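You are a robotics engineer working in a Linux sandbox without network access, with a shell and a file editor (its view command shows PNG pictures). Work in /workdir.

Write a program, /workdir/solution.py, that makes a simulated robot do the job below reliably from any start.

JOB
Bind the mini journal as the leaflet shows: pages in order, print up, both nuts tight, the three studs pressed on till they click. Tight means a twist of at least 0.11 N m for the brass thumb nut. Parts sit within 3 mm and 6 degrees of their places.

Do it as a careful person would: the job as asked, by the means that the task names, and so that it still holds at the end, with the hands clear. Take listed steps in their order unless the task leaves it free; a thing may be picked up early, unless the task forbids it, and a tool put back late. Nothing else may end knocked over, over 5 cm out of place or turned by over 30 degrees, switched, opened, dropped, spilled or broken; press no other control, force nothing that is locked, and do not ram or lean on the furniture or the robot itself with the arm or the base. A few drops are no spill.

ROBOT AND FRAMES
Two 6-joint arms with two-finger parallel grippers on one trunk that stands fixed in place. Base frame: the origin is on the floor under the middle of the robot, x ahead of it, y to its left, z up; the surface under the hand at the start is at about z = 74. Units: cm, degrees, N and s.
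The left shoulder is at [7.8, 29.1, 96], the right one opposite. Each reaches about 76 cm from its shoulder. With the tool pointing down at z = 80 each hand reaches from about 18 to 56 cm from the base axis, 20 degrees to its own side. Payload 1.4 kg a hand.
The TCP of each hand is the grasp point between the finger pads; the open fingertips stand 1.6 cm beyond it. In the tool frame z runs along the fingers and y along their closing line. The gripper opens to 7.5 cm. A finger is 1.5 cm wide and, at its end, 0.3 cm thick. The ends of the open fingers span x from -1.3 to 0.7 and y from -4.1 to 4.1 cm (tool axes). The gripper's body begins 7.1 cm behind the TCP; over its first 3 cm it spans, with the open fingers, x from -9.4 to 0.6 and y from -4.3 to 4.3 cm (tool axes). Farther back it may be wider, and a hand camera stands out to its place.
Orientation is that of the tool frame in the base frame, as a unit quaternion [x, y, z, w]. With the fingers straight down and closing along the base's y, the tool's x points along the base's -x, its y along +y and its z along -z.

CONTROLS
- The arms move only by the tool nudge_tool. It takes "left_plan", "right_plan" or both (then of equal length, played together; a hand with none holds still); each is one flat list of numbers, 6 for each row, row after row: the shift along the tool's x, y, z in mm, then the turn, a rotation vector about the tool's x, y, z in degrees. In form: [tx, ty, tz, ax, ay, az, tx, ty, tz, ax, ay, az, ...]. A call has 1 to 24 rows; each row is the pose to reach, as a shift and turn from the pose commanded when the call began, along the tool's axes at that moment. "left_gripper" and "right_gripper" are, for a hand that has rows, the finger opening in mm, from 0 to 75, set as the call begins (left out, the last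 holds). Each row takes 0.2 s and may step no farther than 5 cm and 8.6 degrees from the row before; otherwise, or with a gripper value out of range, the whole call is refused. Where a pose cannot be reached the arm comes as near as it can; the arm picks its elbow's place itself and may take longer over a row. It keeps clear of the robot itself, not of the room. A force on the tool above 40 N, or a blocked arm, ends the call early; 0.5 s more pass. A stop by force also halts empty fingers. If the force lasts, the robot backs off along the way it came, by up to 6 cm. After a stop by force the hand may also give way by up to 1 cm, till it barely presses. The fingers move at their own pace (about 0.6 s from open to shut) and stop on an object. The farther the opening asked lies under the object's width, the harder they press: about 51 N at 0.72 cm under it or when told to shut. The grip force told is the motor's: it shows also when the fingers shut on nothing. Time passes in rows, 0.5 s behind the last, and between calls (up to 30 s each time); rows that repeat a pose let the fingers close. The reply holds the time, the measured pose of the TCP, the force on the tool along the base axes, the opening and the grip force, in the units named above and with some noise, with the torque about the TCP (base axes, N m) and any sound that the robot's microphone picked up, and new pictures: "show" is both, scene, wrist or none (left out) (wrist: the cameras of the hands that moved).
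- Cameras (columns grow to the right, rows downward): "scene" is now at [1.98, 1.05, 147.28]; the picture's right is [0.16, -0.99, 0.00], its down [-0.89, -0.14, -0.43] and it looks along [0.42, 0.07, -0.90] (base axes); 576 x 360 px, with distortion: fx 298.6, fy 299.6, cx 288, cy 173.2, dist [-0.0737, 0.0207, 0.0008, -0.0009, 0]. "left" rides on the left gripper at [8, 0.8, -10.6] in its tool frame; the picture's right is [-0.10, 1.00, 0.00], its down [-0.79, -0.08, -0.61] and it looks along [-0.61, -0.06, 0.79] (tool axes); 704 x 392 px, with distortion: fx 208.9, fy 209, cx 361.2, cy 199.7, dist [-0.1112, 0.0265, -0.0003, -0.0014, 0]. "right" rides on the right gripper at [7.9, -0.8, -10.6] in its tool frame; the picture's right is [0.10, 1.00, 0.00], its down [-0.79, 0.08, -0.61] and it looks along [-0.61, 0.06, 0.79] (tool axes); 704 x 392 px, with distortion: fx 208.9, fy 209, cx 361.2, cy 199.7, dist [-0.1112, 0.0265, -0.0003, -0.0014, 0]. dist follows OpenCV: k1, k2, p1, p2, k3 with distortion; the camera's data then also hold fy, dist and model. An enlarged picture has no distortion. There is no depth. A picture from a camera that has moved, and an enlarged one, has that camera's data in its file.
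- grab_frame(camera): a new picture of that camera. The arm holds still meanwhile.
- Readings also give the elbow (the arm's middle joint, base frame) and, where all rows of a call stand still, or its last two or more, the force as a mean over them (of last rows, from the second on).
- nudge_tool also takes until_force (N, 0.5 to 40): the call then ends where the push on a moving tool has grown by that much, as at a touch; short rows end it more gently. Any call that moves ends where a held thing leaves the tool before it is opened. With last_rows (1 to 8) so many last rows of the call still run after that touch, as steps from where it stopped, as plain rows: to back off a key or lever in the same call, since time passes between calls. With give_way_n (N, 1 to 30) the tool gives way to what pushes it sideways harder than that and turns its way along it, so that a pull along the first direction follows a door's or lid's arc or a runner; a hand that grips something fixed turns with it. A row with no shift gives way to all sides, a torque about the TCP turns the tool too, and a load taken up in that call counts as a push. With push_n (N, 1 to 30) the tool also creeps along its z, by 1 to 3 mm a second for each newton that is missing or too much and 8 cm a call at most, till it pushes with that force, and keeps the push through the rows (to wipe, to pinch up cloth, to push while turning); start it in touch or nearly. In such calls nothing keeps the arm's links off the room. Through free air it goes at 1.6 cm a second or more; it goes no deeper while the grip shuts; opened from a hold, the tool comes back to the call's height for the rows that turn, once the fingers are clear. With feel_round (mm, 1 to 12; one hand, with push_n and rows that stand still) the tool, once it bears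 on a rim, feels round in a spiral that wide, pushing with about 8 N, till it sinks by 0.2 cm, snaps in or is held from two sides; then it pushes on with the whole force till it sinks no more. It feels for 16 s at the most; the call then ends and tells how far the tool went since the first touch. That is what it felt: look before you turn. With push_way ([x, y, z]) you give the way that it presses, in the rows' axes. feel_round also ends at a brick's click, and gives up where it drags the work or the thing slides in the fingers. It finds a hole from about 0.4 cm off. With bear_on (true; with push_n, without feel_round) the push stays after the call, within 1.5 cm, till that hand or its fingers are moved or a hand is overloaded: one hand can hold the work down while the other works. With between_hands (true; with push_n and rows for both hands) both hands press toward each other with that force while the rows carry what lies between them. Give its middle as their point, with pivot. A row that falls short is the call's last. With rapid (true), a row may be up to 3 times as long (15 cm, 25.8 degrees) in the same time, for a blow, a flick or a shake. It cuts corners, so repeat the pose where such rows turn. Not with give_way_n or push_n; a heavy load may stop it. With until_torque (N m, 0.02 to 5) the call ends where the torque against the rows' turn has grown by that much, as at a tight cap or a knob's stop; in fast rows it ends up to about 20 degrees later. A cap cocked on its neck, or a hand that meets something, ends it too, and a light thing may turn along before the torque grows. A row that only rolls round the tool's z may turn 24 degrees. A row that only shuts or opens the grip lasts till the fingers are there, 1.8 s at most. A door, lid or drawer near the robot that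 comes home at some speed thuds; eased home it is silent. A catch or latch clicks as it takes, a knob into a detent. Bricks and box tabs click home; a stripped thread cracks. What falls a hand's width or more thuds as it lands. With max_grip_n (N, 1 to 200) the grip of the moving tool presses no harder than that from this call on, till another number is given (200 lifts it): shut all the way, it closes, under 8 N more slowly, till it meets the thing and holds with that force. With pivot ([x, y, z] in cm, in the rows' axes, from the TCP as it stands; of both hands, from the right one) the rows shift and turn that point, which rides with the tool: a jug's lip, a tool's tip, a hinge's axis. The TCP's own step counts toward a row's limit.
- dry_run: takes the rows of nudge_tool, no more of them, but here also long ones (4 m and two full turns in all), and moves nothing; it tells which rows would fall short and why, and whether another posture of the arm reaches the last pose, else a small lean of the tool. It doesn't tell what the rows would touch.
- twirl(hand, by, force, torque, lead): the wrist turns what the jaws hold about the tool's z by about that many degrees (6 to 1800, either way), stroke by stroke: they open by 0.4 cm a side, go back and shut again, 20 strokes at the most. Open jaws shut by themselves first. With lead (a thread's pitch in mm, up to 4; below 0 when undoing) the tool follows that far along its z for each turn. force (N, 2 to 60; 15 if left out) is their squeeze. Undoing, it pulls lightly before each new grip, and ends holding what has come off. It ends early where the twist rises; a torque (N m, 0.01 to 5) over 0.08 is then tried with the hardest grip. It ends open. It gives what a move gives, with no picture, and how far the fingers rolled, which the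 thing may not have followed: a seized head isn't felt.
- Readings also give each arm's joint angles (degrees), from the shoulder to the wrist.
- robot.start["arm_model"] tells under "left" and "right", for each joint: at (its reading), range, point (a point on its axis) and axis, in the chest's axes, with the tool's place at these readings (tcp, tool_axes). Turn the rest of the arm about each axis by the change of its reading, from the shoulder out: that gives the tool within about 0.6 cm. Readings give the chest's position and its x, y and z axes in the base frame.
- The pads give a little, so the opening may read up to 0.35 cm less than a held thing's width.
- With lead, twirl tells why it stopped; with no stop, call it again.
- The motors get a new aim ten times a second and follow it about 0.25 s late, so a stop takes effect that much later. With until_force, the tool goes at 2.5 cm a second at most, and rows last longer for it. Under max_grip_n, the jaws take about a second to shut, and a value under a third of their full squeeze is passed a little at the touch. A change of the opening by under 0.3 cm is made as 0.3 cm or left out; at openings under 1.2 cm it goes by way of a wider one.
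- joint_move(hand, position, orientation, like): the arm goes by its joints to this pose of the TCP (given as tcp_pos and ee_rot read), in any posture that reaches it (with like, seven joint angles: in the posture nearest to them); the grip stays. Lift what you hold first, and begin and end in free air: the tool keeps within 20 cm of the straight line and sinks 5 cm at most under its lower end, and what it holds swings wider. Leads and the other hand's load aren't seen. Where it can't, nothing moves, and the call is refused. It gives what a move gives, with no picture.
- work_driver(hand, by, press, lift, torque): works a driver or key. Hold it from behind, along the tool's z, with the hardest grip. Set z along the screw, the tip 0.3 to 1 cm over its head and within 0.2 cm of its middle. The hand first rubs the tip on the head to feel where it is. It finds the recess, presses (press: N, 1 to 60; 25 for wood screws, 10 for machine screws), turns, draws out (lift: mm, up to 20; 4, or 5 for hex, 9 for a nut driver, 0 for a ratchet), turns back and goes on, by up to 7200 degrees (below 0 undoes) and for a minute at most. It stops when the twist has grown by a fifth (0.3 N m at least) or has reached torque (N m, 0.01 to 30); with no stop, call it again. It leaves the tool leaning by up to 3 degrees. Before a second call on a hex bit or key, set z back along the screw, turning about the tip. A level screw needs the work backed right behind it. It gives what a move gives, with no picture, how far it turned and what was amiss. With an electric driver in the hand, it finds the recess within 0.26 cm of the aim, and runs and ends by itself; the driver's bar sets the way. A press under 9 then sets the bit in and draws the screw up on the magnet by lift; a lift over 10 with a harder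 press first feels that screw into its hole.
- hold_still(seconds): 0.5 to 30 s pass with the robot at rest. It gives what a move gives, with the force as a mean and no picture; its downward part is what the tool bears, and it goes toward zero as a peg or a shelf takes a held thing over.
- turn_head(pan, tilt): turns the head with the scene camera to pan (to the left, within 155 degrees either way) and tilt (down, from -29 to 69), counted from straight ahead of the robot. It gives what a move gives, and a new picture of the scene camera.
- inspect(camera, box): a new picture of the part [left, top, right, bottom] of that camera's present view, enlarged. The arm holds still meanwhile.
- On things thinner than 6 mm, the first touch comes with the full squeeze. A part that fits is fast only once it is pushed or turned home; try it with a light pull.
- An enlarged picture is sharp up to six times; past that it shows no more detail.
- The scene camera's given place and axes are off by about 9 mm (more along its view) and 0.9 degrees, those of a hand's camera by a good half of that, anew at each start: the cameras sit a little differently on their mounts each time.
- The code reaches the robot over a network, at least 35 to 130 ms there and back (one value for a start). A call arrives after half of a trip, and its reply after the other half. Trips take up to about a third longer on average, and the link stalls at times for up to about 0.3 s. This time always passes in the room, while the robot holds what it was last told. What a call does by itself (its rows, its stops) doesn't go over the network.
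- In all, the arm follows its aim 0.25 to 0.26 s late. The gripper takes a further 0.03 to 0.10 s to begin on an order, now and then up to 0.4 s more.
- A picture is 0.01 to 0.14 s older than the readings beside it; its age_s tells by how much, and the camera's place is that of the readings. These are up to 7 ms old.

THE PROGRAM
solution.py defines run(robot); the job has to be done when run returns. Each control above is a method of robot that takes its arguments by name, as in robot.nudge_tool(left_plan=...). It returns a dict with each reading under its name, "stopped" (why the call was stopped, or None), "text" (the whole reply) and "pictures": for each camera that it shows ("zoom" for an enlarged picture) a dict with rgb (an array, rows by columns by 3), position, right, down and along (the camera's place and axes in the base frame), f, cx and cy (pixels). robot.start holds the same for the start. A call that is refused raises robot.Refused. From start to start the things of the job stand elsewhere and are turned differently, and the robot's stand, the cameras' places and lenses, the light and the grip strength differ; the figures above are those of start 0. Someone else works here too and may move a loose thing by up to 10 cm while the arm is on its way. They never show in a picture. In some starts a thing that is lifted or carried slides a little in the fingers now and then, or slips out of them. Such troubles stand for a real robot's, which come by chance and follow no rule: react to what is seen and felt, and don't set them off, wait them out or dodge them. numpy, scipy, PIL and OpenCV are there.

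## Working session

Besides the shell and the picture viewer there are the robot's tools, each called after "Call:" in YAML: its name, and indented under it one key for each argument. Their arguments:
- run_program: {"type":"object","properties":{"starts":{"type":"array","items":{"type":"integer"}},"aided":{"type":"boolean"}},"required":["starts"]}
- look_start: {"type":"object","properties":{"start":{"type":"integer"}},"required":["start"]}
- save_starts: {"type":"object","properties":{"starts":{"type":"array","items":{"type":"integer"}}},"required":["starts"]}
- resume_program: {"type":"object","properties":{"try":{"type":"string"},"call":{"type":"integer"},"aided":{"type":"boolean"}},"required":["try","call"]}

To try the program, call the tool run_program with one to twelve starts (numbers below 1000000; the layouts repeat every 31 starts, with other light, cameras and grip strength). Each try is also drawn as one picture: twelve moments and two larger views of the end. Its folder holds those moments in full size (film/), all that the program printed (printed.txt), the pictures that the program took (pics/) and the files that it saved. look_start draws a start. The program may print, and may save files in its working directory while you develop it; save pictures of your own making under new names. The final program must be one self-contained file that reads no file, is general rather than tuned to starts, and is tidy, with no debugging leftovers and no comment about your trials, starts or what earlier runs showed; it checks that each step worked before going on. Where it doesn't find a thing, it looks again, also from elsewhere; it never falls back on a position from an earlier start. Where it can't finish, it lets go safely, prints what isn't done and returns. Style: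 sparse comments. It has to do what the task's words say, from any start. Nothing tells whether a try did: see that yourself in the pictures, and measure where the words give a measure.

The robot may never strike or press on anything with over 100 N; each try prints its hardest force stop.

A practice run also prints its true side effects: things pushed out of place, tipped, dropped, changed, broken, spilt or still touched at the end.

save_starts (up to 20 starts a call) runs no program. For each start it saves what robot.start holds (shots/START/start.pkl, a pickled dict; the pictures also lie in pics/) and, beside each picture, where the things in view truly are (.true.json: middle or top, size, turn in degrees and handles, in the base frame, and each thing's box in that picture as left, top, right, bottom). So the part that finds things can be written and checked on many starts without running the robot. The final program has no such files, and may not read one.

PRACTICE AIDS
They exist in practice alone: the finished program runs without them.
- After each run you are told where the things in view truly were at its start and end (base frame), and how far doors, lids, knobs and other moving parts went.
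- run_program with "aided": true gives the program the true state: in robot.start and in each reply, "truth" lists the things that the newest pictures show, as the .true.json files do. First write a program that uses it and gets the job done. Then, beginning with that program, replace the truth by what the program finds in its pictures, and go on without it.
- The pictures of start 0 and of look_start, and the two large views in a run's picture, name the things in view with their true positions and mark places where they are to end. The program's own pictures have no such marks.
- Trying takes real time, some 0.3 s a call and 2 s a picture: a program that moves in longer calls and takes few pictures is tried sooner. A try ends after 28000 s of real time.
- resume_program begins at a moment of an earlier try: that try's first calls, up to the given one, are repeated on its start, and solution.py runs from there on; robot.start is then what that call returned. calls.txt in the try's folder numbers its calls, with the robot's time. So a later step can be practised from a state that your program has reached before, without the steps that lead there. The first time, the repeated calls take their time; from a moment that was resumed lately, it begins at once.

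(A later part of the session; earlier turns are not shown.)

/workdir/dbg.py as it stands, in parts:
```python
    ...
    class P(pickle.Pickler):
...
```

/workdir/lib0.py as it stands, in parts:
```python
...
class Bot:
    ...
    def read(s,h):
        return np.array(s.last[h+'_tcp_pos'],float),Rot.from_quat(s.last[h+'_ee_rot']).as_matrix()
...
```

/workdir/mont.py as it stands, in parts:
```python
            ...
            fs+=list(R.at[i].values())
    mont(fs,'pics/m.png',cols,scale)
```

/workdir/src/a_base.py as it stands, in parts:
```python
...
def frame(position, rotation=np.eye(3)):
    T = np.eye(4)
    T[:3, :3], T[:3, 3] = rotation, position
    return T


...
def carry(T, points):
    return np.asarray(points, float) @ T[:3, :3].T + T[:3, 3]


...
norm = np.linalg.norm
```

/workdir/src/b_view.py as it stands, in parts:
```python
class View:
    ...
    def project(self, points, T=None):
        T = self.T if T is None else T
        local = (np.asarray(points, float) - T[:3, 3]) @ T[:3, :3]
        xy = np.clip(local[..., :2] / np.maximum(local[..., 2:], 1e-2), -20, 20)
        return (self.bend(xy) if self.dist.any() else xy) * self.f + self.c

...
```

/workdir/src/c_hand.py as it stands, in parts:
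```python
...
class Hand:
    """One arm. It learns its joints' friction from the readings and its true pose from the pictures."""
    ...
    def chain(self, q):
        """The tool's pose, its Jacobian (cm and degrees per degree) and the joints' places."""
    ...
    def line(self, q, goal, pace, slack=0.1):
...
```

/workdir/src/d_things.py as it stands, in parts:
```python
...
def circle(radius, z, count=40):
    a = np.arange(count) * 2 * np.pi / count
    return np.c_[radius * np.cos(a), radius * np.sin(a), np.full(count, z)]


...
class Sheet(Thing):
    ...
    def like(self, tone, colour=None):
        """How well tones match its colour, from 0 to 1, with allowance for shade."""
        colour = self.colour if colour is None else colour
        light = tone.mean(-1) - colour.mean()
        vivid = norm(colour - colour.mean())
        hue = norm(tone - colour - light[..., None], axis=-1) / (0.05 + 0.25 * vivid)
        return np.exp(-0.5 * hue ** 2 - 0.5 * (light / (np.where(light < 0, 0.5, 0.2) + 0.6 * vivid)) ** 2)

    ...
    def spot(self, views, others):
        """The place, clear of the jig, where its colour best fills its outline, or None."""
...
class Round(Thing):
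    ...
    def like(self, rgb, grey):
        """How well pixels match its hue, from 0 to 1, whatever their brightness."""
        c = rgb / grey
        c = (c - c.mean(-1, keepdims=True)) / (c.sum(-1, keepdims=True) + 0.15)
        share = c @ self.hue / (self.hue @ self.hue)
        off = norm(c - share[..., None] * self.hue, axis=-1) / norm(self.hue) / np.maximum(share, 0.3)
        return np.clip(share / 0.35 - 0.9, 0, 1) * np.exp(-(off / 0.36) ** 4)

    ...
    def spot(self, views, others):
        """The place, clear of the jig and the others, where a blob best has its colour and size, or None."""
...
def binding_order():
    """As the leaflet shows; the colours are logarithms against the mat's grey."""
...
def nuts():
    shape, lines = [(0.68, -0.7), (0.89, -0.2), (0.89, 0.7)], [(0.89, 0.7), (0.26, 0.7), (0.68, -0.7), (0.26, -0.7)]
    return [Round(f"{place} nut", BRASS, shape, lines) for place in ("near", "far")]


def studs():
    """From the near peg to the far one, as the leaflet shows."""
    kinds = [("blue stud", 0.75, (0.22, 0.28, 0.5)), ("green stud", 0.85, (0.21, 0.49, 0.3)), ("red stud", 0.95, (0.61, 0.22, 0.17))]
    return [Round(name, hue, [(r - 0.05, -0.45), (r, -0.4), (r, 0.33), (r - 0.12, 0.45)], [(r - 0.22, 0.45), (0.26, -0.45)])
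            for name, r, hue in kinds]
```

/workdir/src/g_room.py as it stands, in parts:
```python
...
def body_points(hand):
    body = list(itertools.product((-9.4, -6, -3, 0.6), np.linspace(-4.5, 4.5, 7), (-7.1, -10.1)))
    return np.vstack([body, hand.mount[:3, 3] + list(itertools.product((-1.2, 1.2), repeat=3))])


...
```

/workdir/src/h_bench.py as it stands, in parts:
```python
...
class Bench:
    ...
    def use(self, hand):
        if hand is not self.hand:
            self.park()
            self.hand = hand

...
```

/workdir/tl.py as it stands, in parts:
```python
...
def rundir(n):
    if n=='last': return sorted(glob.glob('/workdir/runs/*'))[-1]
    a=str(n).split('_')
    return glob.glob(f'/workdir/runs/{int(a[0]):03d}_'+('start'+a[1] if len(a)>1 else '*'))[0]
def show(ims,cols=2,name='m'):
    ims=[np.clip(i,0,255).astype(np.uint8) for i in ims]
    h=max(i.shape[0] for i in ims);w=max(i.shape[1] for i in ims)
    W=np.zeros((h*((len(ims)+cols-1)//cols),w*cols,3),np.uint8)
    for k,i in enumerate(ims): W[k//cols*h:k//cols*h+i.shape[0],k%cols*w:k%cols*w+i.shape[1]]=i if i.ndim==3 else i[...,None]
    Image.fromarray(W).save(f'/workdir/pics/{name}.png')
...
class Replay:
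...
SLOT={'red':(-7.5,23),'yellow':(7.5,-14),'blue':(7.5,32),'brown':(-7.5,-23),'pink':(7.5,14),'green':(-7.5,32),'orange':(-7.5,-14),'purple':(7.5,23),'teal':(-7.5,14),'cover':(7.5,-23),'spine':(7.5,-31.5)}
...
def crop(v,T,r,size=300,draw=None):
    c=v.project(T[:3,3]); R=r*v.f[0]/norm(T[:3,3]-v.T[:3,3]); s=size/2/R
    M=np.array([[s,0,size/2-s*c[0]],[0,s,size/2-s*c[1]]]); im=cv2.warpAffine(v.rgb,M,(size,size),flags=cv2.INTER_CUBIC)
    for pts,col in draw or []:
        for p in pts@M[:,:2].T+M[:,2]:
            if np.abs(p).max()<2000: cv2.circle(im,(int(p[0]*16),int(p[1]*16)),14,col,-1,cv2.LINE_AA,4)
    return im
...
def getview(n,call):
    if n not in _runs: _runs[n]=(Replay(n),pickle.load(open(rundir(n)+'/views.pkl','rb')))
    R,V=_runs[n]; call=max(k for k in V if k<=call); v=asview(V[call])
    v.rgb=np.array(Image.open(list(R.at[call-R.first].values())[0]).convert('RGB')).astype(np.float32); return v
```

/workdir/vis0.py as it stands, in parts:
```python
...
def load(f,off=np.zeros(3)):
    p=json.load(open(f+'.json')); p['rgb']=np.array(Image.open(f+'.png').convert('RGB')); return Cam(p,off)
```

```bash
cd /workdir && cat > t25.py <<'E'
exec(open('tl.py').read())
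import re,collections
D=pickle.load(open('runs/038_start0/dry.pkl','rb'))
print(collections.Counter(re.sub(r'-?[\d.]+','#',d[5])[:150] for d in D).most_common(8))
bad=np.array([('row 5' in d[5] or ', 5' in d[5] or 'rows' in d[5] and 'body' in d[5]) and 'body' in d[5] for d in D]); print(bad.mean())
print([d[5] for d in D if 'body' in d[5]][:3])
E
python3 t25.py | cut -c1-1500
```

```text
[('every row is in reach', 1271), ("right hand would fall short: row # (row #: the arm would meet the robot's body; short by # cm and # degrees; no clear posture reaches the last pose fr", 147), ("right hand would fall short: row #, # (row #: the arm would meet the robot's body; short by # cm and # degrees; no clear posture reaches the last pose", 67), ("right hand would fall short: row #, #, # (row #: the arm would meet the robot's body; short by # cm and # degrees; no clear posture reaches the last p", 15)]
0.15266666666666667
["right hand would fall short: row 4, 5 (row 4: the arm would meet the robot's body; short by 2.1 cm and 3.0 degrees; no clear posture reaches the last pose from here; it does with the tool turned by [-3.0, -13.0, -8.0] degrees about the base axes)", "right hand would fall short: row 5 (row 5: the arm would meet the robot's body; short by 0.3 cm and 1.0 degrees; no clear posture reaches the last pose from here; it does with the tool turned by [-12.0, 3.0, -8.0] degrees about the base axes)", "right hand would fall short: row 5 (row 5: the arm would meet the robot's body; short by 2.4 cm and 3.0 degrees; no clear posture reaches the last pose from here; it does with the tool turned by [-5.0, 13.0, -6.0] degrees about the base axes)"]
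```

```bash
cd /workdir && cat > t25.py <<'E'
exec(open('tl.py').read())
D=pickle.load(open('runs/038_start0/dry.pkl','rb')); R=Replay(38); h=Hand(R,'right'); print(h.points,h.limits)
bad=np.array(['body' in d[5] for d in D])
G=np.array([d[3] for d in D]); Q=np.array([d[4] for d in D]); P=np.array([h.chain(q)[2] for q in Q])
cam=(G@h.told_mount)[:,:3,3]
import matplotlib; matplotlib.use('Agg'); import matplotlib.pyplot as plt
f,a=plt.subplots(2,3,figsize=(15,9)); a=a.ravel(); c=np.where(bad,'r','g')
w=P[:,4]; w3=P[:,3]; ds=lambda p:norm(p[:,:2]-h.points[0,:2],axis=1)
for ax,(x,y,t) in zip(a,[(cam[:,0],cam[:,2],'cam x z'),(ds(cam),cam[:,2],'cam r z'),(Q[:,2],Q[:,3],'J3 J4'),(ds(w),w[:,2],'J5 r z'),(ds(w3),w3[:,2],'J4 r z'),(Q[:,2],Q[:,5],'J3 J6')]):
    ax.scatter(x,y,c=c,s=6); ax.set_title(t); ax.grid()
plt.tight_layout(); plt.savefig('pics/m.png',dpi=90)
E
python3 t25.py
```

```text
[[  5.99 -30.01  91.91]
 [  7.45 -28.65  96.  ]
 [ 12.28 -24.16 121.57]
 [ 30.7   -7.02 123.25]
 [ 33.62  -4.31 115.87]
 [ 30.72  -6.97 112.32]] [[-148.  -88.    2.  -88.    2. -118.]
 [ 173.  118.  175.   88.  178.  118.]]Traceback (most recent call last):
  File "/workdir/t25.py", line 6, in <module>
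    import matplotlib; matplotlib.use('Agg'); import matplotlib.pyplot as plt
    ^^^^^^^^^^^^^^^^^
ModuleNotFoundError: No module named 'matplotlib'
```

View /workdir/pics/m.png

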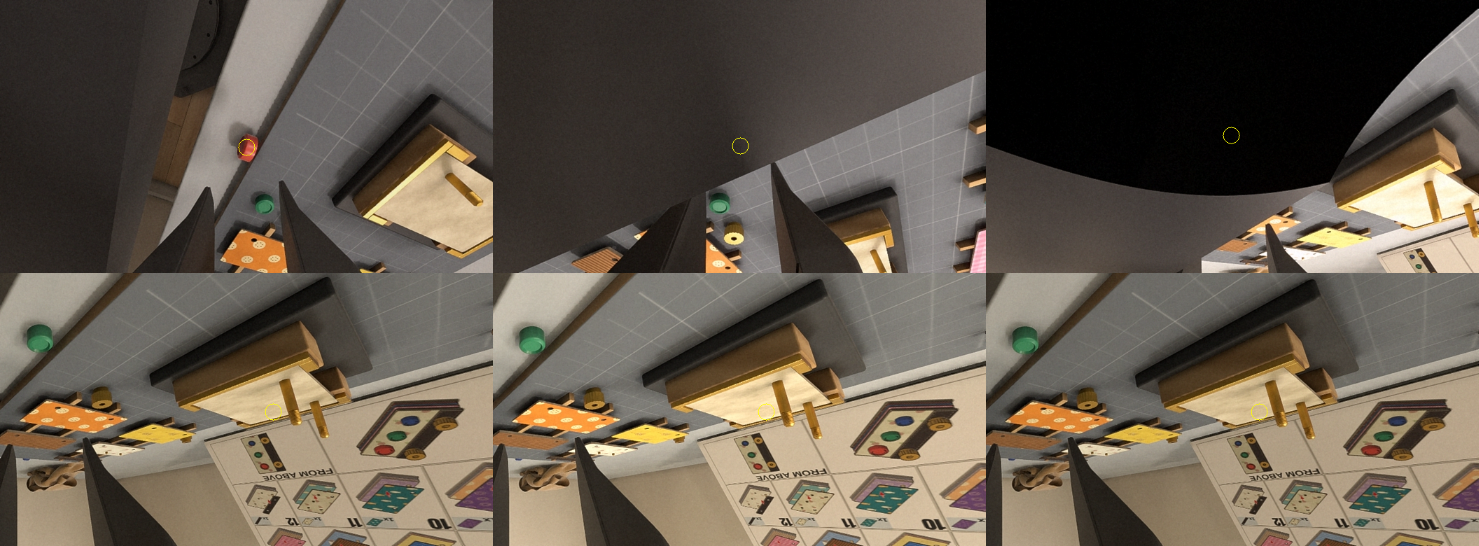

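```bash
cd /workdir && cat >> tl.py <<'E'
def scatter(x,y,bad,title,size=380):
    im=np.full((size,size,3),255,np.uint8); lo=np.array([x.min(),y.min()]); sc=(size-30)/np.array([np.ptp(x),np.ptp(y)])
    for ax,v in enumerate((x,y)):
        st=5 if np.ptp(v)<50 else 20
        for t in np.arange(np.ceil(v.min()/st)*st,v.max(),st):
            k=int((t-lo[ax])*sc[ax])+20
            if ax==0: cv2.line(im,(k,0),(k,size),(220,220,220)); cv2.putText(im,f'{t:.0f}',(k-8,size-4),0,.35,(0,0,0))
            else: cv2.line(im,(0,size-k),(size,size-k),(220,220,220)); cv2.putText(im,f'{t:.0f}',(0,size-k),0,.35,(0,0,0))
    for a,b,c in zip(x,y,bad): cv2.circle(im,(int((a-lo[0])*sc[0])+20,size-20-int((b-lo[1])*sc[1])),1+int(c),(255,0,0) if c else (0,160,0),-1)
    cv2.putText(im,title,(size//2,12),0,.45,(0,0,255)); return im
E
python3 - <<'E'
s=open('/workdir/t25.py').read()
s=s[:s.index('import matplotlib')]+'''w=P[:,4]; w3=P[:,3]; ds=lambda p:norm(p[:,:2]-h.points[0,:2],axis=1)
show([scatter(x,y,bad,t) for x,y,t in [(cam[:,0],cam[:,2],'cam x z'),(ds(cam),cam[:,2],'cam r z'),(Q[:,2],Q[:,3],'J3 J4'),(ds(w),w[:,2],'J5 r z'),(w[:,0],w[:,2],'J5 x z'),(P[:,5,0],P[:,5,2],'J6 x z')]],3)
'''
open('/workdir/t25.py','w').write(s)
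E
python3 t25.py >/dev/null
```

```text
(no output)
```

View /workdir/pics/m.png

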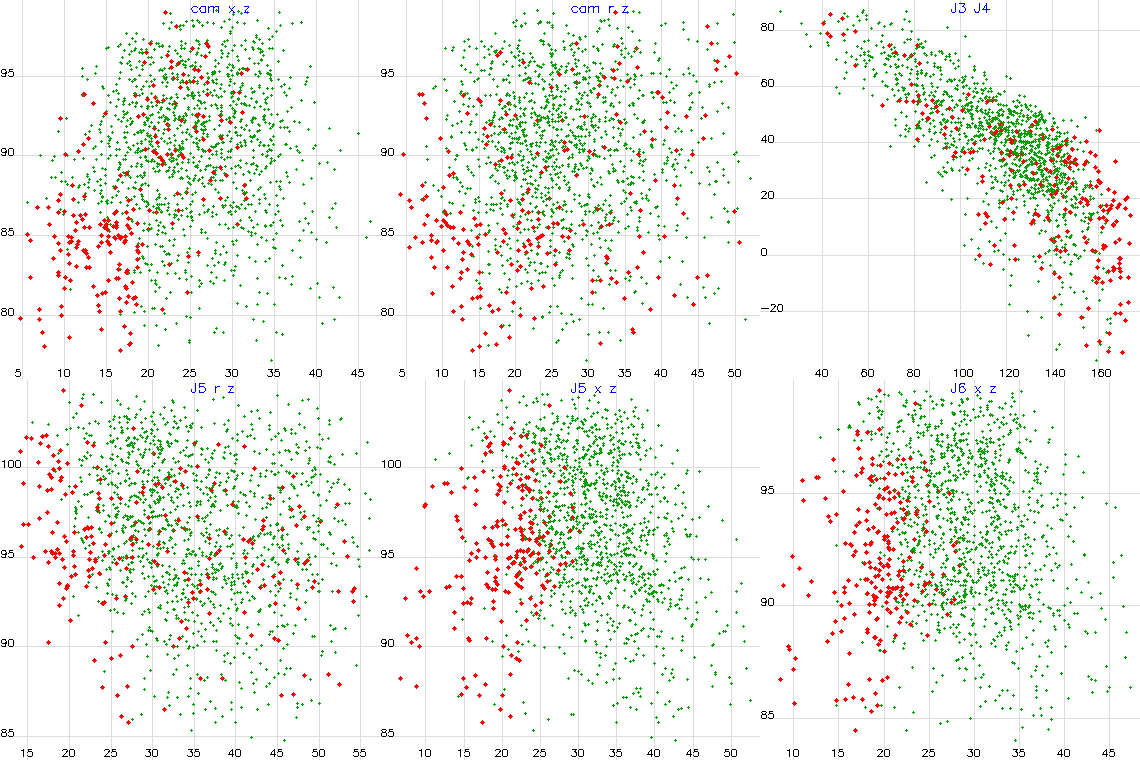

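```bash
cd /workdir && cat > t25.py <<'E'
exec(open('tl.py').read())
D=pickle.load(open('runs/038_start0/dry.pkl','rb')); R=Replay(38); h=Hand(R,'right')
bad=np.array(['body' in d[5] for d in D])
G=np.array([d[3] for d in D]); Q=np.array([d[4] for d in D])
B=np.array([carry(g,body_points(h)) for g in G])
r=norm(B[:,:,:2]-h.points[0,:2],axis=2).min(1)
res=[]
for x0 in (16,17,18,19,20):
  for z0 in (85,86,87,88,89):
    plat=((B[:,:,0]<x0)&(B[:,:,2]<z0)).any(1)
    for r0 in (0,7,8,9,10,11):
      for j in (150,153,156,160):
        pred=plat|(r<r0)|(Q[:,2]>j); res.append(((bad&~pred).sum(),(pred&~bad).sum(),x0,z0,r0,j))
res.sort(key=lambda a:10*a[0]+a[1]); print(np.array(res[:10]))
_,_,x0,z0,r0,j=res[0]; pred=((B[:,:,0]<x0)&(B[:,:,2]<z0)).any(1)|(r<r0)|(Q[:,2]>j)
for d in [d for d,b in zip(D,bad&~pred) if b][:12]: print(d[0],round(d[1]),round(d[2]),d[4],d[5][28:110])
E
python3 t25.py
```

```text
[[  7 172  17  89   9 160]
 [  7 173  17  89   7 156]
 [  7 174  17  89   8 156]
 [  8 167  17  89   7 160]
 [  8 168  17  89   8 160]
 [  7 178  17  89   9 156]
 [  7 181  17  89  10 160]
 [ 11 145  17  88   7 156]
 [  7 185  17  89  11 160]
 [ 11 146  17  88   8 156]]
[19.86 -4.5  82.95] 0 67 [ 69.15  15.95 117.95  46.27  90.3  -59.7 ]  row 5 (row 5: the arm would meet the robot's body; short by 0.5 cm and 2.0 degree
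[ 19.2  -11.77  79.63] 27 80 [ 42.75   2.79 142.38  35.26  63.04 -90.95]  row 5 (row 5: the arm would meet the robot's body; short by 0.9 cm and 5.0 degree
[19.56 -0.92 78.75] 30 78 [ 55.07  21.62 121.52  35.5   59.6  -87.31]  row 5 (row 5: the arm would meet the robot's body; short by 0.4 cm and 2.0 degree
[20.09  2.04 82.83] -1 66 [ 72.72  27.85 101.16  51.28  90.51 -59.67]  row 5 (row 5: the arm would meet the robot's body; short by 0.5 cm and 2.0 degree
[19.67  9.51 80.24] 8 53 [ 72.84  40.08  86.24  48.71  83.81 -51.14]  row 5 (row 5: the arm would meet the robot's body; short by 2.0 cm and 5.0 degree
[20.36 -5.6  81.75] -1 51 [ 66.05  18.28 118.04  44.22  90.53 -44.22]  row 5 (row 5: the arm would meet the robot's body; short by 0.3 cm and 1.0 degree
[ 19.06 -10.27  82.23] 13 6 [ 56.51  -1.96 139.18  29.79  88.56  -6.22]  row 5 (row 5: the arm would meet the robot's body; short by 0.8 cm and 2.0 degree
```

```bash
cd /workdir
for r in 032 033; do echo "#### $r"; f=$(ls -d runs/${r}_*)/solution.py; awk '/^def again|^def stroke|^def press/{p=1} /^import base64/{p=0} p' $f | head -75; done; cut -c1-170 runs/032_start17/dbg.txt | tail -32
```

```text
#### 032
def again(robot, state):
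    L, R, o, T = state
    h, part = L, nut()
    T = frame([-3.6, 1.9, 80.9])
    b = h.bearing(T[:3, 3])
    def stiff():
        q = h.solve(h.world @ h.aim, h.q)
        e, h.error, r, h.rest = h.error, h.error * 0, h.rest, h.rest * 0
        q = h.solve(h.world @ h.aim, h.q)
        h.error, h.rest = e, r
        J = h.chain(h.q)[1]
        tau = np.degrees(J[:3].T @ h.reply["left_contact_force"]) / 100 + J[3:].T @ h.reply["left_moment"]
        return q - h.q, tau
    for k, force in enumerate([30, 30, 45, 200, 200]):
        G = pinch(14, b + 60, -0.1)
        h.go(T @ G, pace=0.7)
        h.look()
        h.settle(T @ G, np.diag(1 / np.array([0.1, 0.1, 0.15, 1.5, 1.5, 4])))
        h.grip(0, force)
        start, m = h.pose, []
        if k < 2:
            try:
                h.go(*[T @ frame([0, 0, -0.3], turn([0, 0, -a])) @ inv(T) @ start for a in range(5, 111, 5)], learn=False, until_torque=0.1)
            except Trouble as e:
                say(e)
            h.picture()
            say(force, angles(h.pose[:3, :3] @ start[:3, :3].T), brief(h), robot.truth("nut")[-1], robot.truth("back board"))
        else:
            for a in range(8, 65, 8):
                h.go(T @ frame([0, 0, -0.3 - 0.2 * (k - 2)], turn([0, 0, -a])) @ inv(T) @ start, learn=False)
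                h.picture()
                say(force, a, brief(h), robot.truth("nut")[-1], robot.truth("back board")[0][1:], *stiff())
        h.grip(3.0)
        h.go(raised(h.pose, 1.5))
        h.sync()
        a0 = int(angles(h.pose[:3, :3] @ start[:3, :3].T)[2]) + 60
        h.go(*[T @ pinch(14, b + a, 1.1) for a in range(a0, 61, 5)], learn=False)
        if k == 2:
            mark((L, R, o, T))


#### 033
def again(robot, state):
    L, R, o, T = state
    h = L
    h.go(raised(h.pose, 3))
    for part, p, x, lean, yaw in ((stud('green', .85, (.21, .49, .30)), [-9.66, -4.76, 75.35], 0, 5, -50), (stud('red', .95, (.61, .22, .17)), [-12.43, 6.42, 75.35], 3.6, 14, -30)):
        hold = take(h, part, p, lean, yaw, -0.25, 200)
        h.go(raised(h.pose, 85 - h.pose[2, 3]))
        goal = frame([x, -1, 80.3 + 0.45])
        h.go(raised(goal, 3) @ inv(hold))
        P, s = see(h, peg(), frame([x, -1, 80.1]), [0.15, 0.15, 0.02, 0.1, 0.1, 0.1])
        say("peg", P[:3, 3], s)
        goal = frame([*P[:2, 3], 80.3 + 0.45])
        way = h.dip_way()[0]
        hold = hover(h, part, hold, frame(goal[:3, 3] - 0.3 * way[:3] + 0.1 * way[:3] * [1, 1, 0]))
        mark((L, R, o, hold))
        def report(label):
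            say(label, brief(h))
            T, s = see(h, part, h.pose @ hold, [0.05, 0.05, 0.05, 4, 4, 0.1])
            say("   at", gap(T, goal), "slip", gap(T, h.pose @ hold), s, robot.truth(part.name + " cover"))
        h.dip(0.5)
        report("dip")
        q0 = h.q
        J = h.true_at(h.q)[1]
        lever = (h.pose @ hold)[:3, 3] - h.pose[:3, 3]
        per_newton = (np.degrees(J[:3].T @ -UP) + J[3:].T @ np.cross(lever, -UP)) / 100 / STIFFNESS
        say("per newton", per_newton)
        for F in (4, 8, 12, 16, 20, 24, 28):
            h.send([h.chain(q0 + h.lag.mean(0) + per_newton * f)[0] for f in (F - 2, F, F, F)], give_way_n=30)
            report(F)
            if "click" in h.reply["text"]:
                break
        h.send([h.chain(h.q + h.lag.mean(0) + per_newton * f)[0] for f in (F * 0.6, F * 0.3, 0, 0)], give_way_n=30)
        report("eased")
        h.grip(2.8)
        h.go(raised(h.pose, 3))
        h.look()
        say(robot.truth(part.name + " cover"))
    mark((L, R, o, T))


[579 796] 30 [  -0.07   -0.21 -109.61] ([1.8, -0.7, 2.0], [-0.01, 0.08, -0.01], 1.68, 26.8, []) ([38.9, 10.4, 80.8], -42.0, 0) [([42.5, 8.5, 79.5], -91.0, 0)]
[590 817] the left hand was stopped: stopped in row 11 (left hand): the torque grew by the amount asked; the commanded pose is now the measured one
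[591 817] 30 [  0.29  -0.46 -49.63] ([-0.7, 0.6, 1.1], [0.0, 0.02, -0.02], 1.6, 25.9, ['stopped in row 11 (left hand): the torque grew by the amount asked; the commanded 
[601 830] 45 8 ([-1.2, 0.4, 3.5], [0.05, -0.04, 0.09], 1.56, 42.2, []) ([39.0, 10.4, 80.8], -93.0, 0) (-91.0, 0) [ 0.09  0.06  0.34 -0.89 -0.11 -0.38] [ 0.03 -1.12 -0.41 
[603 832] 45 16 ([-1.2, -0.3, 1.2], [0.01, -0.01, 0.05], 1.56, 41.9, []) ([39.0, 10.4, 80.8], -100.0, 0) (-91.0, 0) [-0.1   0.31  0.02 -0.49 -0.35 -0.91] [ 0.3  -0.33  0.
[605 833] 45 24 ([-0.1, 0.4, 1.8], [-0.03, -0.08, 0.04], 1.56, 41.4, []) ([39.0, 10.4, 80.8], -107.0, 0) (-91.0, 0) [-0.1   0.01  0.52 -1.07 -0.18 -0.98] [-0.15 -0.7  -0.
[607 835] 45 32 ([0.1, -0.5, 2.0], [0.05, 0.04, 0.14], 1.56, 41.6, []) ([39.0, 10.4, 80.8], -114.0, 0) (-91.0, 0) [ 0.09  0.16  0.23 -0.69 -0.1  -1.2 ] [ 0.   -0.71 -0.57
[609 837] 45 40 ([-0.8, -1.0, 2.3], [-0.08, -0.02, 0.16], 1.56, 41.6, []) ([39.0, 10.4, 80.8], -122.0, 0) (-91.0, 0) [-0.03 -0.13  0.65 -1.24 -0.26 -1.67] [ 0.33 -0.88 -0
[611 838] 45 48 ([-0.3, 0.1, 2.4], [-0.08, 0.01, 0.21], 1.56, 41.7, []) ([39.0, 10.4, 80.8], -129.0, 0) (-91.0, 0) [ 0.03  0.14  0.26 -0.78 -0.32 -1.81] [-0.18 -0.86 -0.5
[613 840] 45 56 ([0.9, -0.4, 2.5], [-0.04, -0.03, 0.19], 1.56, 41.3, []) ([39.0, 10.4, 80.8], -137.0, 0) (-91.0, 0) [-0.01 -0.03  0.55 -1.01 -0.36 -1.82] [-0.24 -1.08 -1.
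[615 842] 45 64 ([-0.8, 0.6, 0.4], [-0.06, -0.01, 0.3], 1.58, 42.6, []) ([39.0, 10.4, 80.8], -144.0, 0) (-91.0, 0) [ 0.13 -0.03  0.52 -0.82 -0.25 -2.43] [-0.33 -0.06  0.2
[619 849] CHECKPOINT 619
[625 855] 200 8 ([-0.6, 0.3, 0.3], [-0.02, -0.02, 0.17], 1.62, 54.6, []) ([39.0, 10.4, 80.8], -144.0, 0) (-91.0, 0) [ 0.12  0.35  0.16 -0.91 -0.19 -1.36] [-0.14 -0.05  0.
[627 857] 200 16 ([0.9, -1.3, 2.3], [0.05, 0.06, 0.1], 1.56, 53.7, []) ([39.0, 10.4, 80.8], -144.0, 0) (-91.0, 0) [ 0.04  0.13  0.69 -1.24 -0.4  -1.08] [ 0.13 -0.95 -1.02
[629 858] 200 24 ([-0.7, -0.5, 2.3], [0.0, 0.01, 0.26], 1.56, 54.2, []) ([39.0, 10.4, 80.8], -150.0, 0) (-91.0, 0) [ 0.14  0.36  0.25 -0.77 -0.51 -2.05] [ 0.05 -0.79 -0.4
[631 860] 200 32 ([0.2, 0.2, -0.5], [0.02, -0.06, 0.32], 1.56, 54.1, []) ([39.0, 10.4, 80.8], -157.0, 0) (-91.0, 0) [ 0.14  0.14  0.62 -1.12 -0.58 -2.26] [-0.43  0.13  0.
[633 862] 200 40 ([-0.8, -0.7, 3.0], [-0.01, -0.03, 0.37], 1.56, 53.8, []) ([39.0, 10.4, 80.8], -165.0, 0) (-91.0, 0) [ 0.12  0.17  0.6  -1.12 -0.6  -2.63] [ 0.02 -1.08 -
[635 864] 200 48 ([0.5, -1.0, 1.6], [-0.04, 0.08, 0.38], 1.56, 54.0, []) ([39.0, 10.4, 80.8], -172.0, 0) (-91.0, 0) [-0.    0.16  0.67 -1.12 -0.81 -2.85] [-0.16 -0.66 -0.
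[637 865] 200 56 ([-0.1, -0.8, 1.4], [-0.01, 0.01, 0.49], 1.56, 54.0, []) ([39.0, 10.4, 80.8], -179.0, 0) (-91.0, 0) [ 0.06  0.1   0.84 -1.12 -0.71 -3.27] [-0.21 -0.55 -0
[639 867] 200 64 ([0.0, -1.2, 1.7], [-0.03, 0.08, 0.51], 1.56, 53.7, []) ([39.0, 10.4, 80.8], 173.0, 0) (-91.0, 0) [ 0.12  0.01  0.8  -1.   -0.73 -3.48] [-0.12 -0.65 -0.6
[650 881] 200 8 ([-1.6, -0.2, 3.5], [0.05, -0.07, 0.06], 1.6, 53.8, []) ([39.0, 10.4, 80.8], 173.0, 0) (-91.0, 0) [-0.01  0.49  0.69 -1.57  0.01 -0.79] [ 0.34 -1.15 -0.43
[652 883] 200 16 ([-2.0, -0.1, 3.1], [-0.05, -0.06, 0.23], 1.56, 54.0, []) ([39.0, 10.4, 80.8], 173.0, 0) (-91.0, 0) [-0.    0.47  0.63 -1.73 -0.31 -2.22] [ 0.22 -0.99 -0
[654 885] 200 24 ([-0.1, -1.3, 4.5], [0.07, -0.01, 0.47], 1.58, 54.4, []) ([39.0, 10.4, 80.8], 168.0, 0) (-91.0, 0) [-0.01  0.5   0.69 -1.97 -0.22 -3.3 ] [-0.03 -1.68 -1.
[656 886] 200 32 ([-2.4, 0.1, 3.6], [-0.04, -0.04, 0.51], 1.58, 53.7, []) ([39.0, 10.4, 80.8], 161.0, 0) (-91.0, 0) [ 0.08  0.58  0.56 -1.75 -0.31 -3.51] [-0.05 -1.09 -0.
[658 888] 200 40 ([-1.1, 0.0, 2.0], [-0.02, -0.05, 0.54], 1.6, 54.1, []) ([39.0, 10.4, 80.8], 154.0, 0) (-91.0, 0) [ 0.06  0.61  0.53 -1.67 -0.34 -3.59] [-0.31 -0.66 -0.2
[660 890] 200 48 ([-0.2, -0.4, 4.1], [-0.06, 0.0, 0.6], 1.6, 53.6, []) ([39.0, 10.4, 80.8], 148.0, 0) (-91.0, 0) [ 0.03  0.61  0.5  -1.59 -0.48 -4.22] [-0.43 -1.52 -1.07 
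[662 892] 200 56 ([0.1, -1.9, 4.3], [-0.02, 0.02, 0.49], 1.64, 54.0, []) ([39.0, 10.4, 80.8], 147.0, 0) (-91.0, 0) [ 0.18  0.46  0.66 -1.5  -0.19 -3.55] [ 0.1  -1.69 -1.4
[664 893] 200 64 ([-0.9, -0.3, 3.1], [-0.05, 0.03, 0.36], 1.68, 53.6, []) ([39.0, 10.4, 80.8], 147.0, 0) (-91.0, 0) [ 0.14  0.38  0.81 -1.19 -0.24 -2.85] [-0.08 -1.05 -0.
```

```bash
cd /workdir && cat > t27.py <<'E'
exec(open('tl.py').read())
import re
pics=pickle.load(open('pics36.pkl','rb')); ims=[]
for run in sorted({a['run'] for a in pics}):
    R=Replay(run); V=pickle.load(open(rundir(run)+'/views.pkl','rb'))
    heads=[i for i,(n,k,r) in enumerate(R.log) if n=='inspect' and k['camera']=='scene']
    truth={(a['name'],tuple(a['p'])) for a in pics if a['run']==run}
    for calls in (heads[:3],heads[3:6]):
        views=[getview(run,c) for c in calls]; things=binding_order()+nuts()+studs(); out=[]
        for t in things:
            t.T=t.spot(views,[o for o in things if o is not t and o.T is not None])
            if isinstance(t,Round):
                key='nut' if 'nut' in t.name else t.name.split()[0]
                d=min([norm(t.T[:2,3]-p[:2]) for n,p in truth if key in n] or [99]) if t.T is not None else -1
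                out.append(f"{t.name[:5]} {d:.1f}/{t.score:.2f}")
                if d>1 or d<0 or t.score>0.7:
                    for p in [np.array(p) for n,p in truth if key in n][:2]+([t.T[:3,3]] if d>1 else []):
                        v=max(views,key=lambda v:min(*v.project(p),*(v.size-v.project(p)))); im=np.ascontiguousarray(crop(v,frame(p),3.5,130)); cv2.putText(im,run+t.name,(0,10),0,.35,(255,255,0)); ims.append(im)
            elif t.T is None or norm(t.T[:2,3]-SLOT[t.name.split()[0]])>1: out.append('BAD '+t.name)
        print(run,*out,sep='  ')
show(ims,12)
E
python3 t27.py
```

```text
36_1  near  0.2/0.15  far n 35.6/1.14  blue  0.1/0.27  green 0.5/1.05  red s 0.0/0.17
36_1  near  0.2/0.23  far n 36.8/0.52  blue  0.1/0.16  green 0.5/1.14  red s 0.0/0.13
36_14  near  0.2/0.10  far n 0.2/0.20  blue  0.0/0.34  green 0.1/0.58  red s 0.2/0.10
36_14  near  0.2/0.15  far n 0.2/0.17  blue  0.0/0.37  green 0.2/0.64  red s 0.2/0.12
36_17  near  0.2/0.14  far n 0.3/0.27  blue  0.3/0.83  green -1.0/inf  red s 0.0/0.12
36_17  near  0.2/0.16  far n 0.3/0.34  blue  0.3/0.90  green -1.0/inf  red s 0.0/0.11
36_27  near  0.3/0.22  far n 0.1/0.25  blue  0.1/0.18  green 0.1/0.24  red s 0.0/0.20
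36_27  near  0.1/0.23  far n 0.4/0.28  blue  0.1/0.17  green 0.1/0.27  red s 0.1/0.42
36_6  near  0.2/0.18  far n 35.4/1.03  blue  0.1/0.22  green 0.2/0.92  red s 0.0/0.18
36_6  near  0.2/0.19  far n 35.5/1.17  blue  0.1/0.21  green 0.2/1.05  red s 0.0/0.25
36_8  near  0.2/0.27  far n 31.8/1.35  blue  0.1/0.11  green 0.1/0.33  red s 0.1/0.43
36_8  near  0.1/0.32  far n 30.5/0.44  blue  0.1/0.12  green 0.1/0.30  red s 0.1/0.48
37_0  near  0.3/0.34  far n -1.0/inf  blue  0.1/0.39  green 0.0/0.29  red s 0.3/0.15
37_0  near  0.3/0.35  far n 14.7/1.40  blue  0.1/0.37  green 0.0/0.31  red s 0.3/0.18
37_10  near  0.1/0.24  far n 0.1/0.42  blue  0.1/0.28  green 0.1/0.36  red s 0.5/0.30
37_10  near  0.2/0.29  far n 0.1/0.69  blue  0.0/0.32  green 0.1/0.34  red s 0.4/0.23
37_23  near  -1.0/inf  far n -1.0/inf  blue  0.3/0.45  green 0.2/0.97  red s 0.0/0.11
37_23  near  40.5/1.05  far n 21.3/1.28  blue  0.3/0.59  green 0.2/0.94  red s 0.0/0.11
37_25  near  0.1/0.03  far n 33.5/0.16  blue  0.1/0.16  green 0.2/0.82  red s 0.2/0.14
37_25  near  0.1/0.03  far n 33.5/0.16  blue  0.0/0.18  green 0.3/1.02  red s 0.2/0.17
37_30  near  0.3/0.40  far n 38.2/1.32  blue  0.1/0.19  green 0.1/0.57  red s 0.1/0.15
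37_30  near  0.3/0.45  far n 29.5/1.21  blue  0.1/0.18  green 0.1/0.63  red s 0.0/0.07
```

View /workdir/pics/m.png

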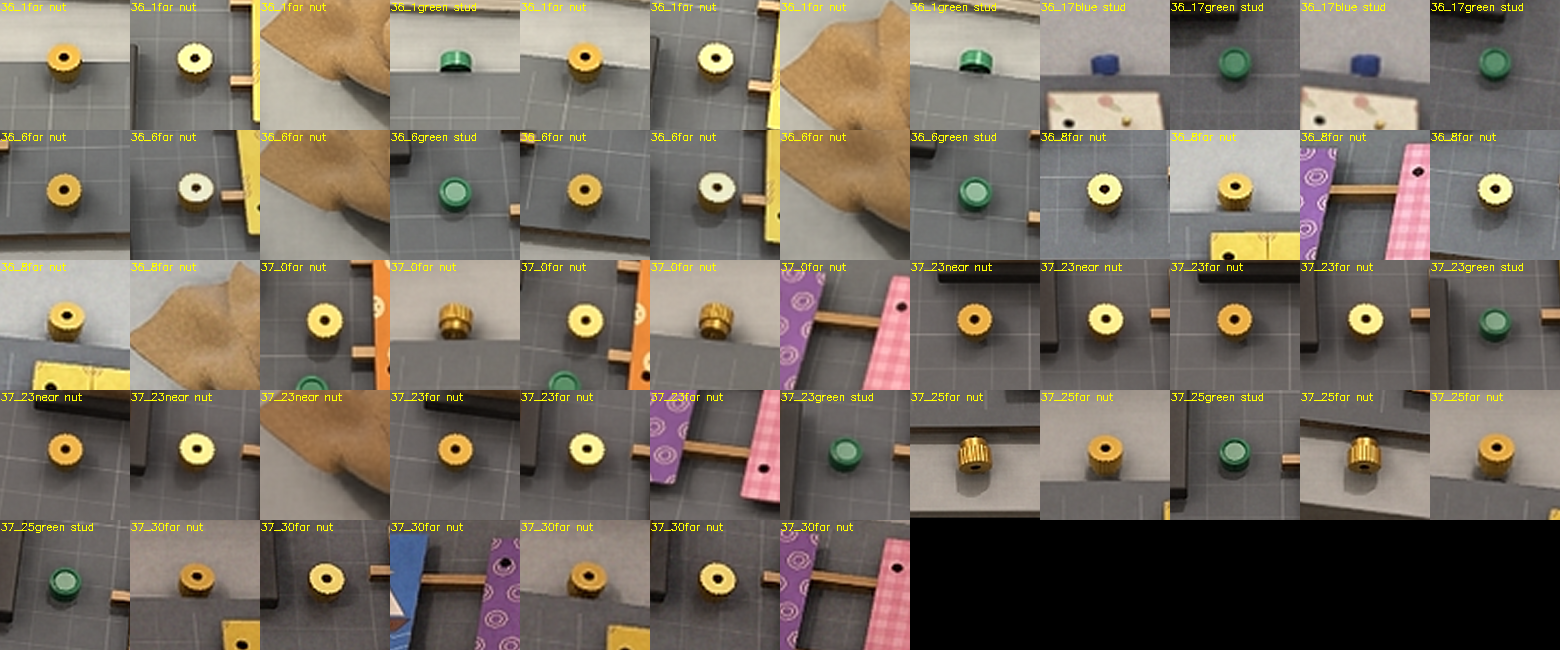

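```bash
cd /workdir && cat > t25.py <<'E'
exec(open('tl.py').read())
pics=pickle.load(open('pics36.pkl','rb')); P={'brass':nuts()[0],**{s.name.split()[0]:s for s in studs()}}
res=[]
for a in pics:
    part=P[a['name'].split()[0]]; v=getview(a['run'],a['call'])
    if a['tilt']: continue
    T=frame(a['p']); l=part.like(v.rgb,v.grey).astype(np.float32)
    m=np.zeros(l.shape,np.uint8); cv2.fillConvexPoly(m,cv2.convexHull(v.project(carry(T,part.shell))).astype(np.int32) if 0 else cv2.convexHull(v.project(carry(T,part.shell)).astype(np.int32)),1)
    im=crop(v,T,1.8,110); v.rgb=255*l; res.append((l[m>0].mean() if m.any() else 0,np.vstack([im,np.dstack([crop(v,T,1.8,110)]*3)]),a))
res.sort(key=lambda r:r[0]); print([round(float(r[0]),2) for r in res[::6]]); print([(r[2]['run'],r[2]['call'],r[2]['support']) for r in res[:14]])
show([r[1] for r in res[:42]],14)
E
python3 t25.py
```

```text
[0.0, 0.49, 0.61, 0.64, 0.7, 0.74, 0.77, 0.81, 0.83, 0.85, 0.87, 0.89, 0.9, 0.91, 0.92, 0.93, 0.93, 0.93, 0.94, 0.94, 0.95]
[('36_27', 39, 63), ('36_27', 54, 29), ('36_8', 65, 35), ('36_8', 70, 28), ('37_10', 77, 48), ('36_14', 54, 7), ('36_14', 66, 7), ('36_1', 48, 21), ('36_14', 46, 0), ('36_1', 89, 26), ('36_17', 77, 85), ('36_14', 61, 10), ('37_0', 35, 30), ('37_25', 42, 46)]
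```

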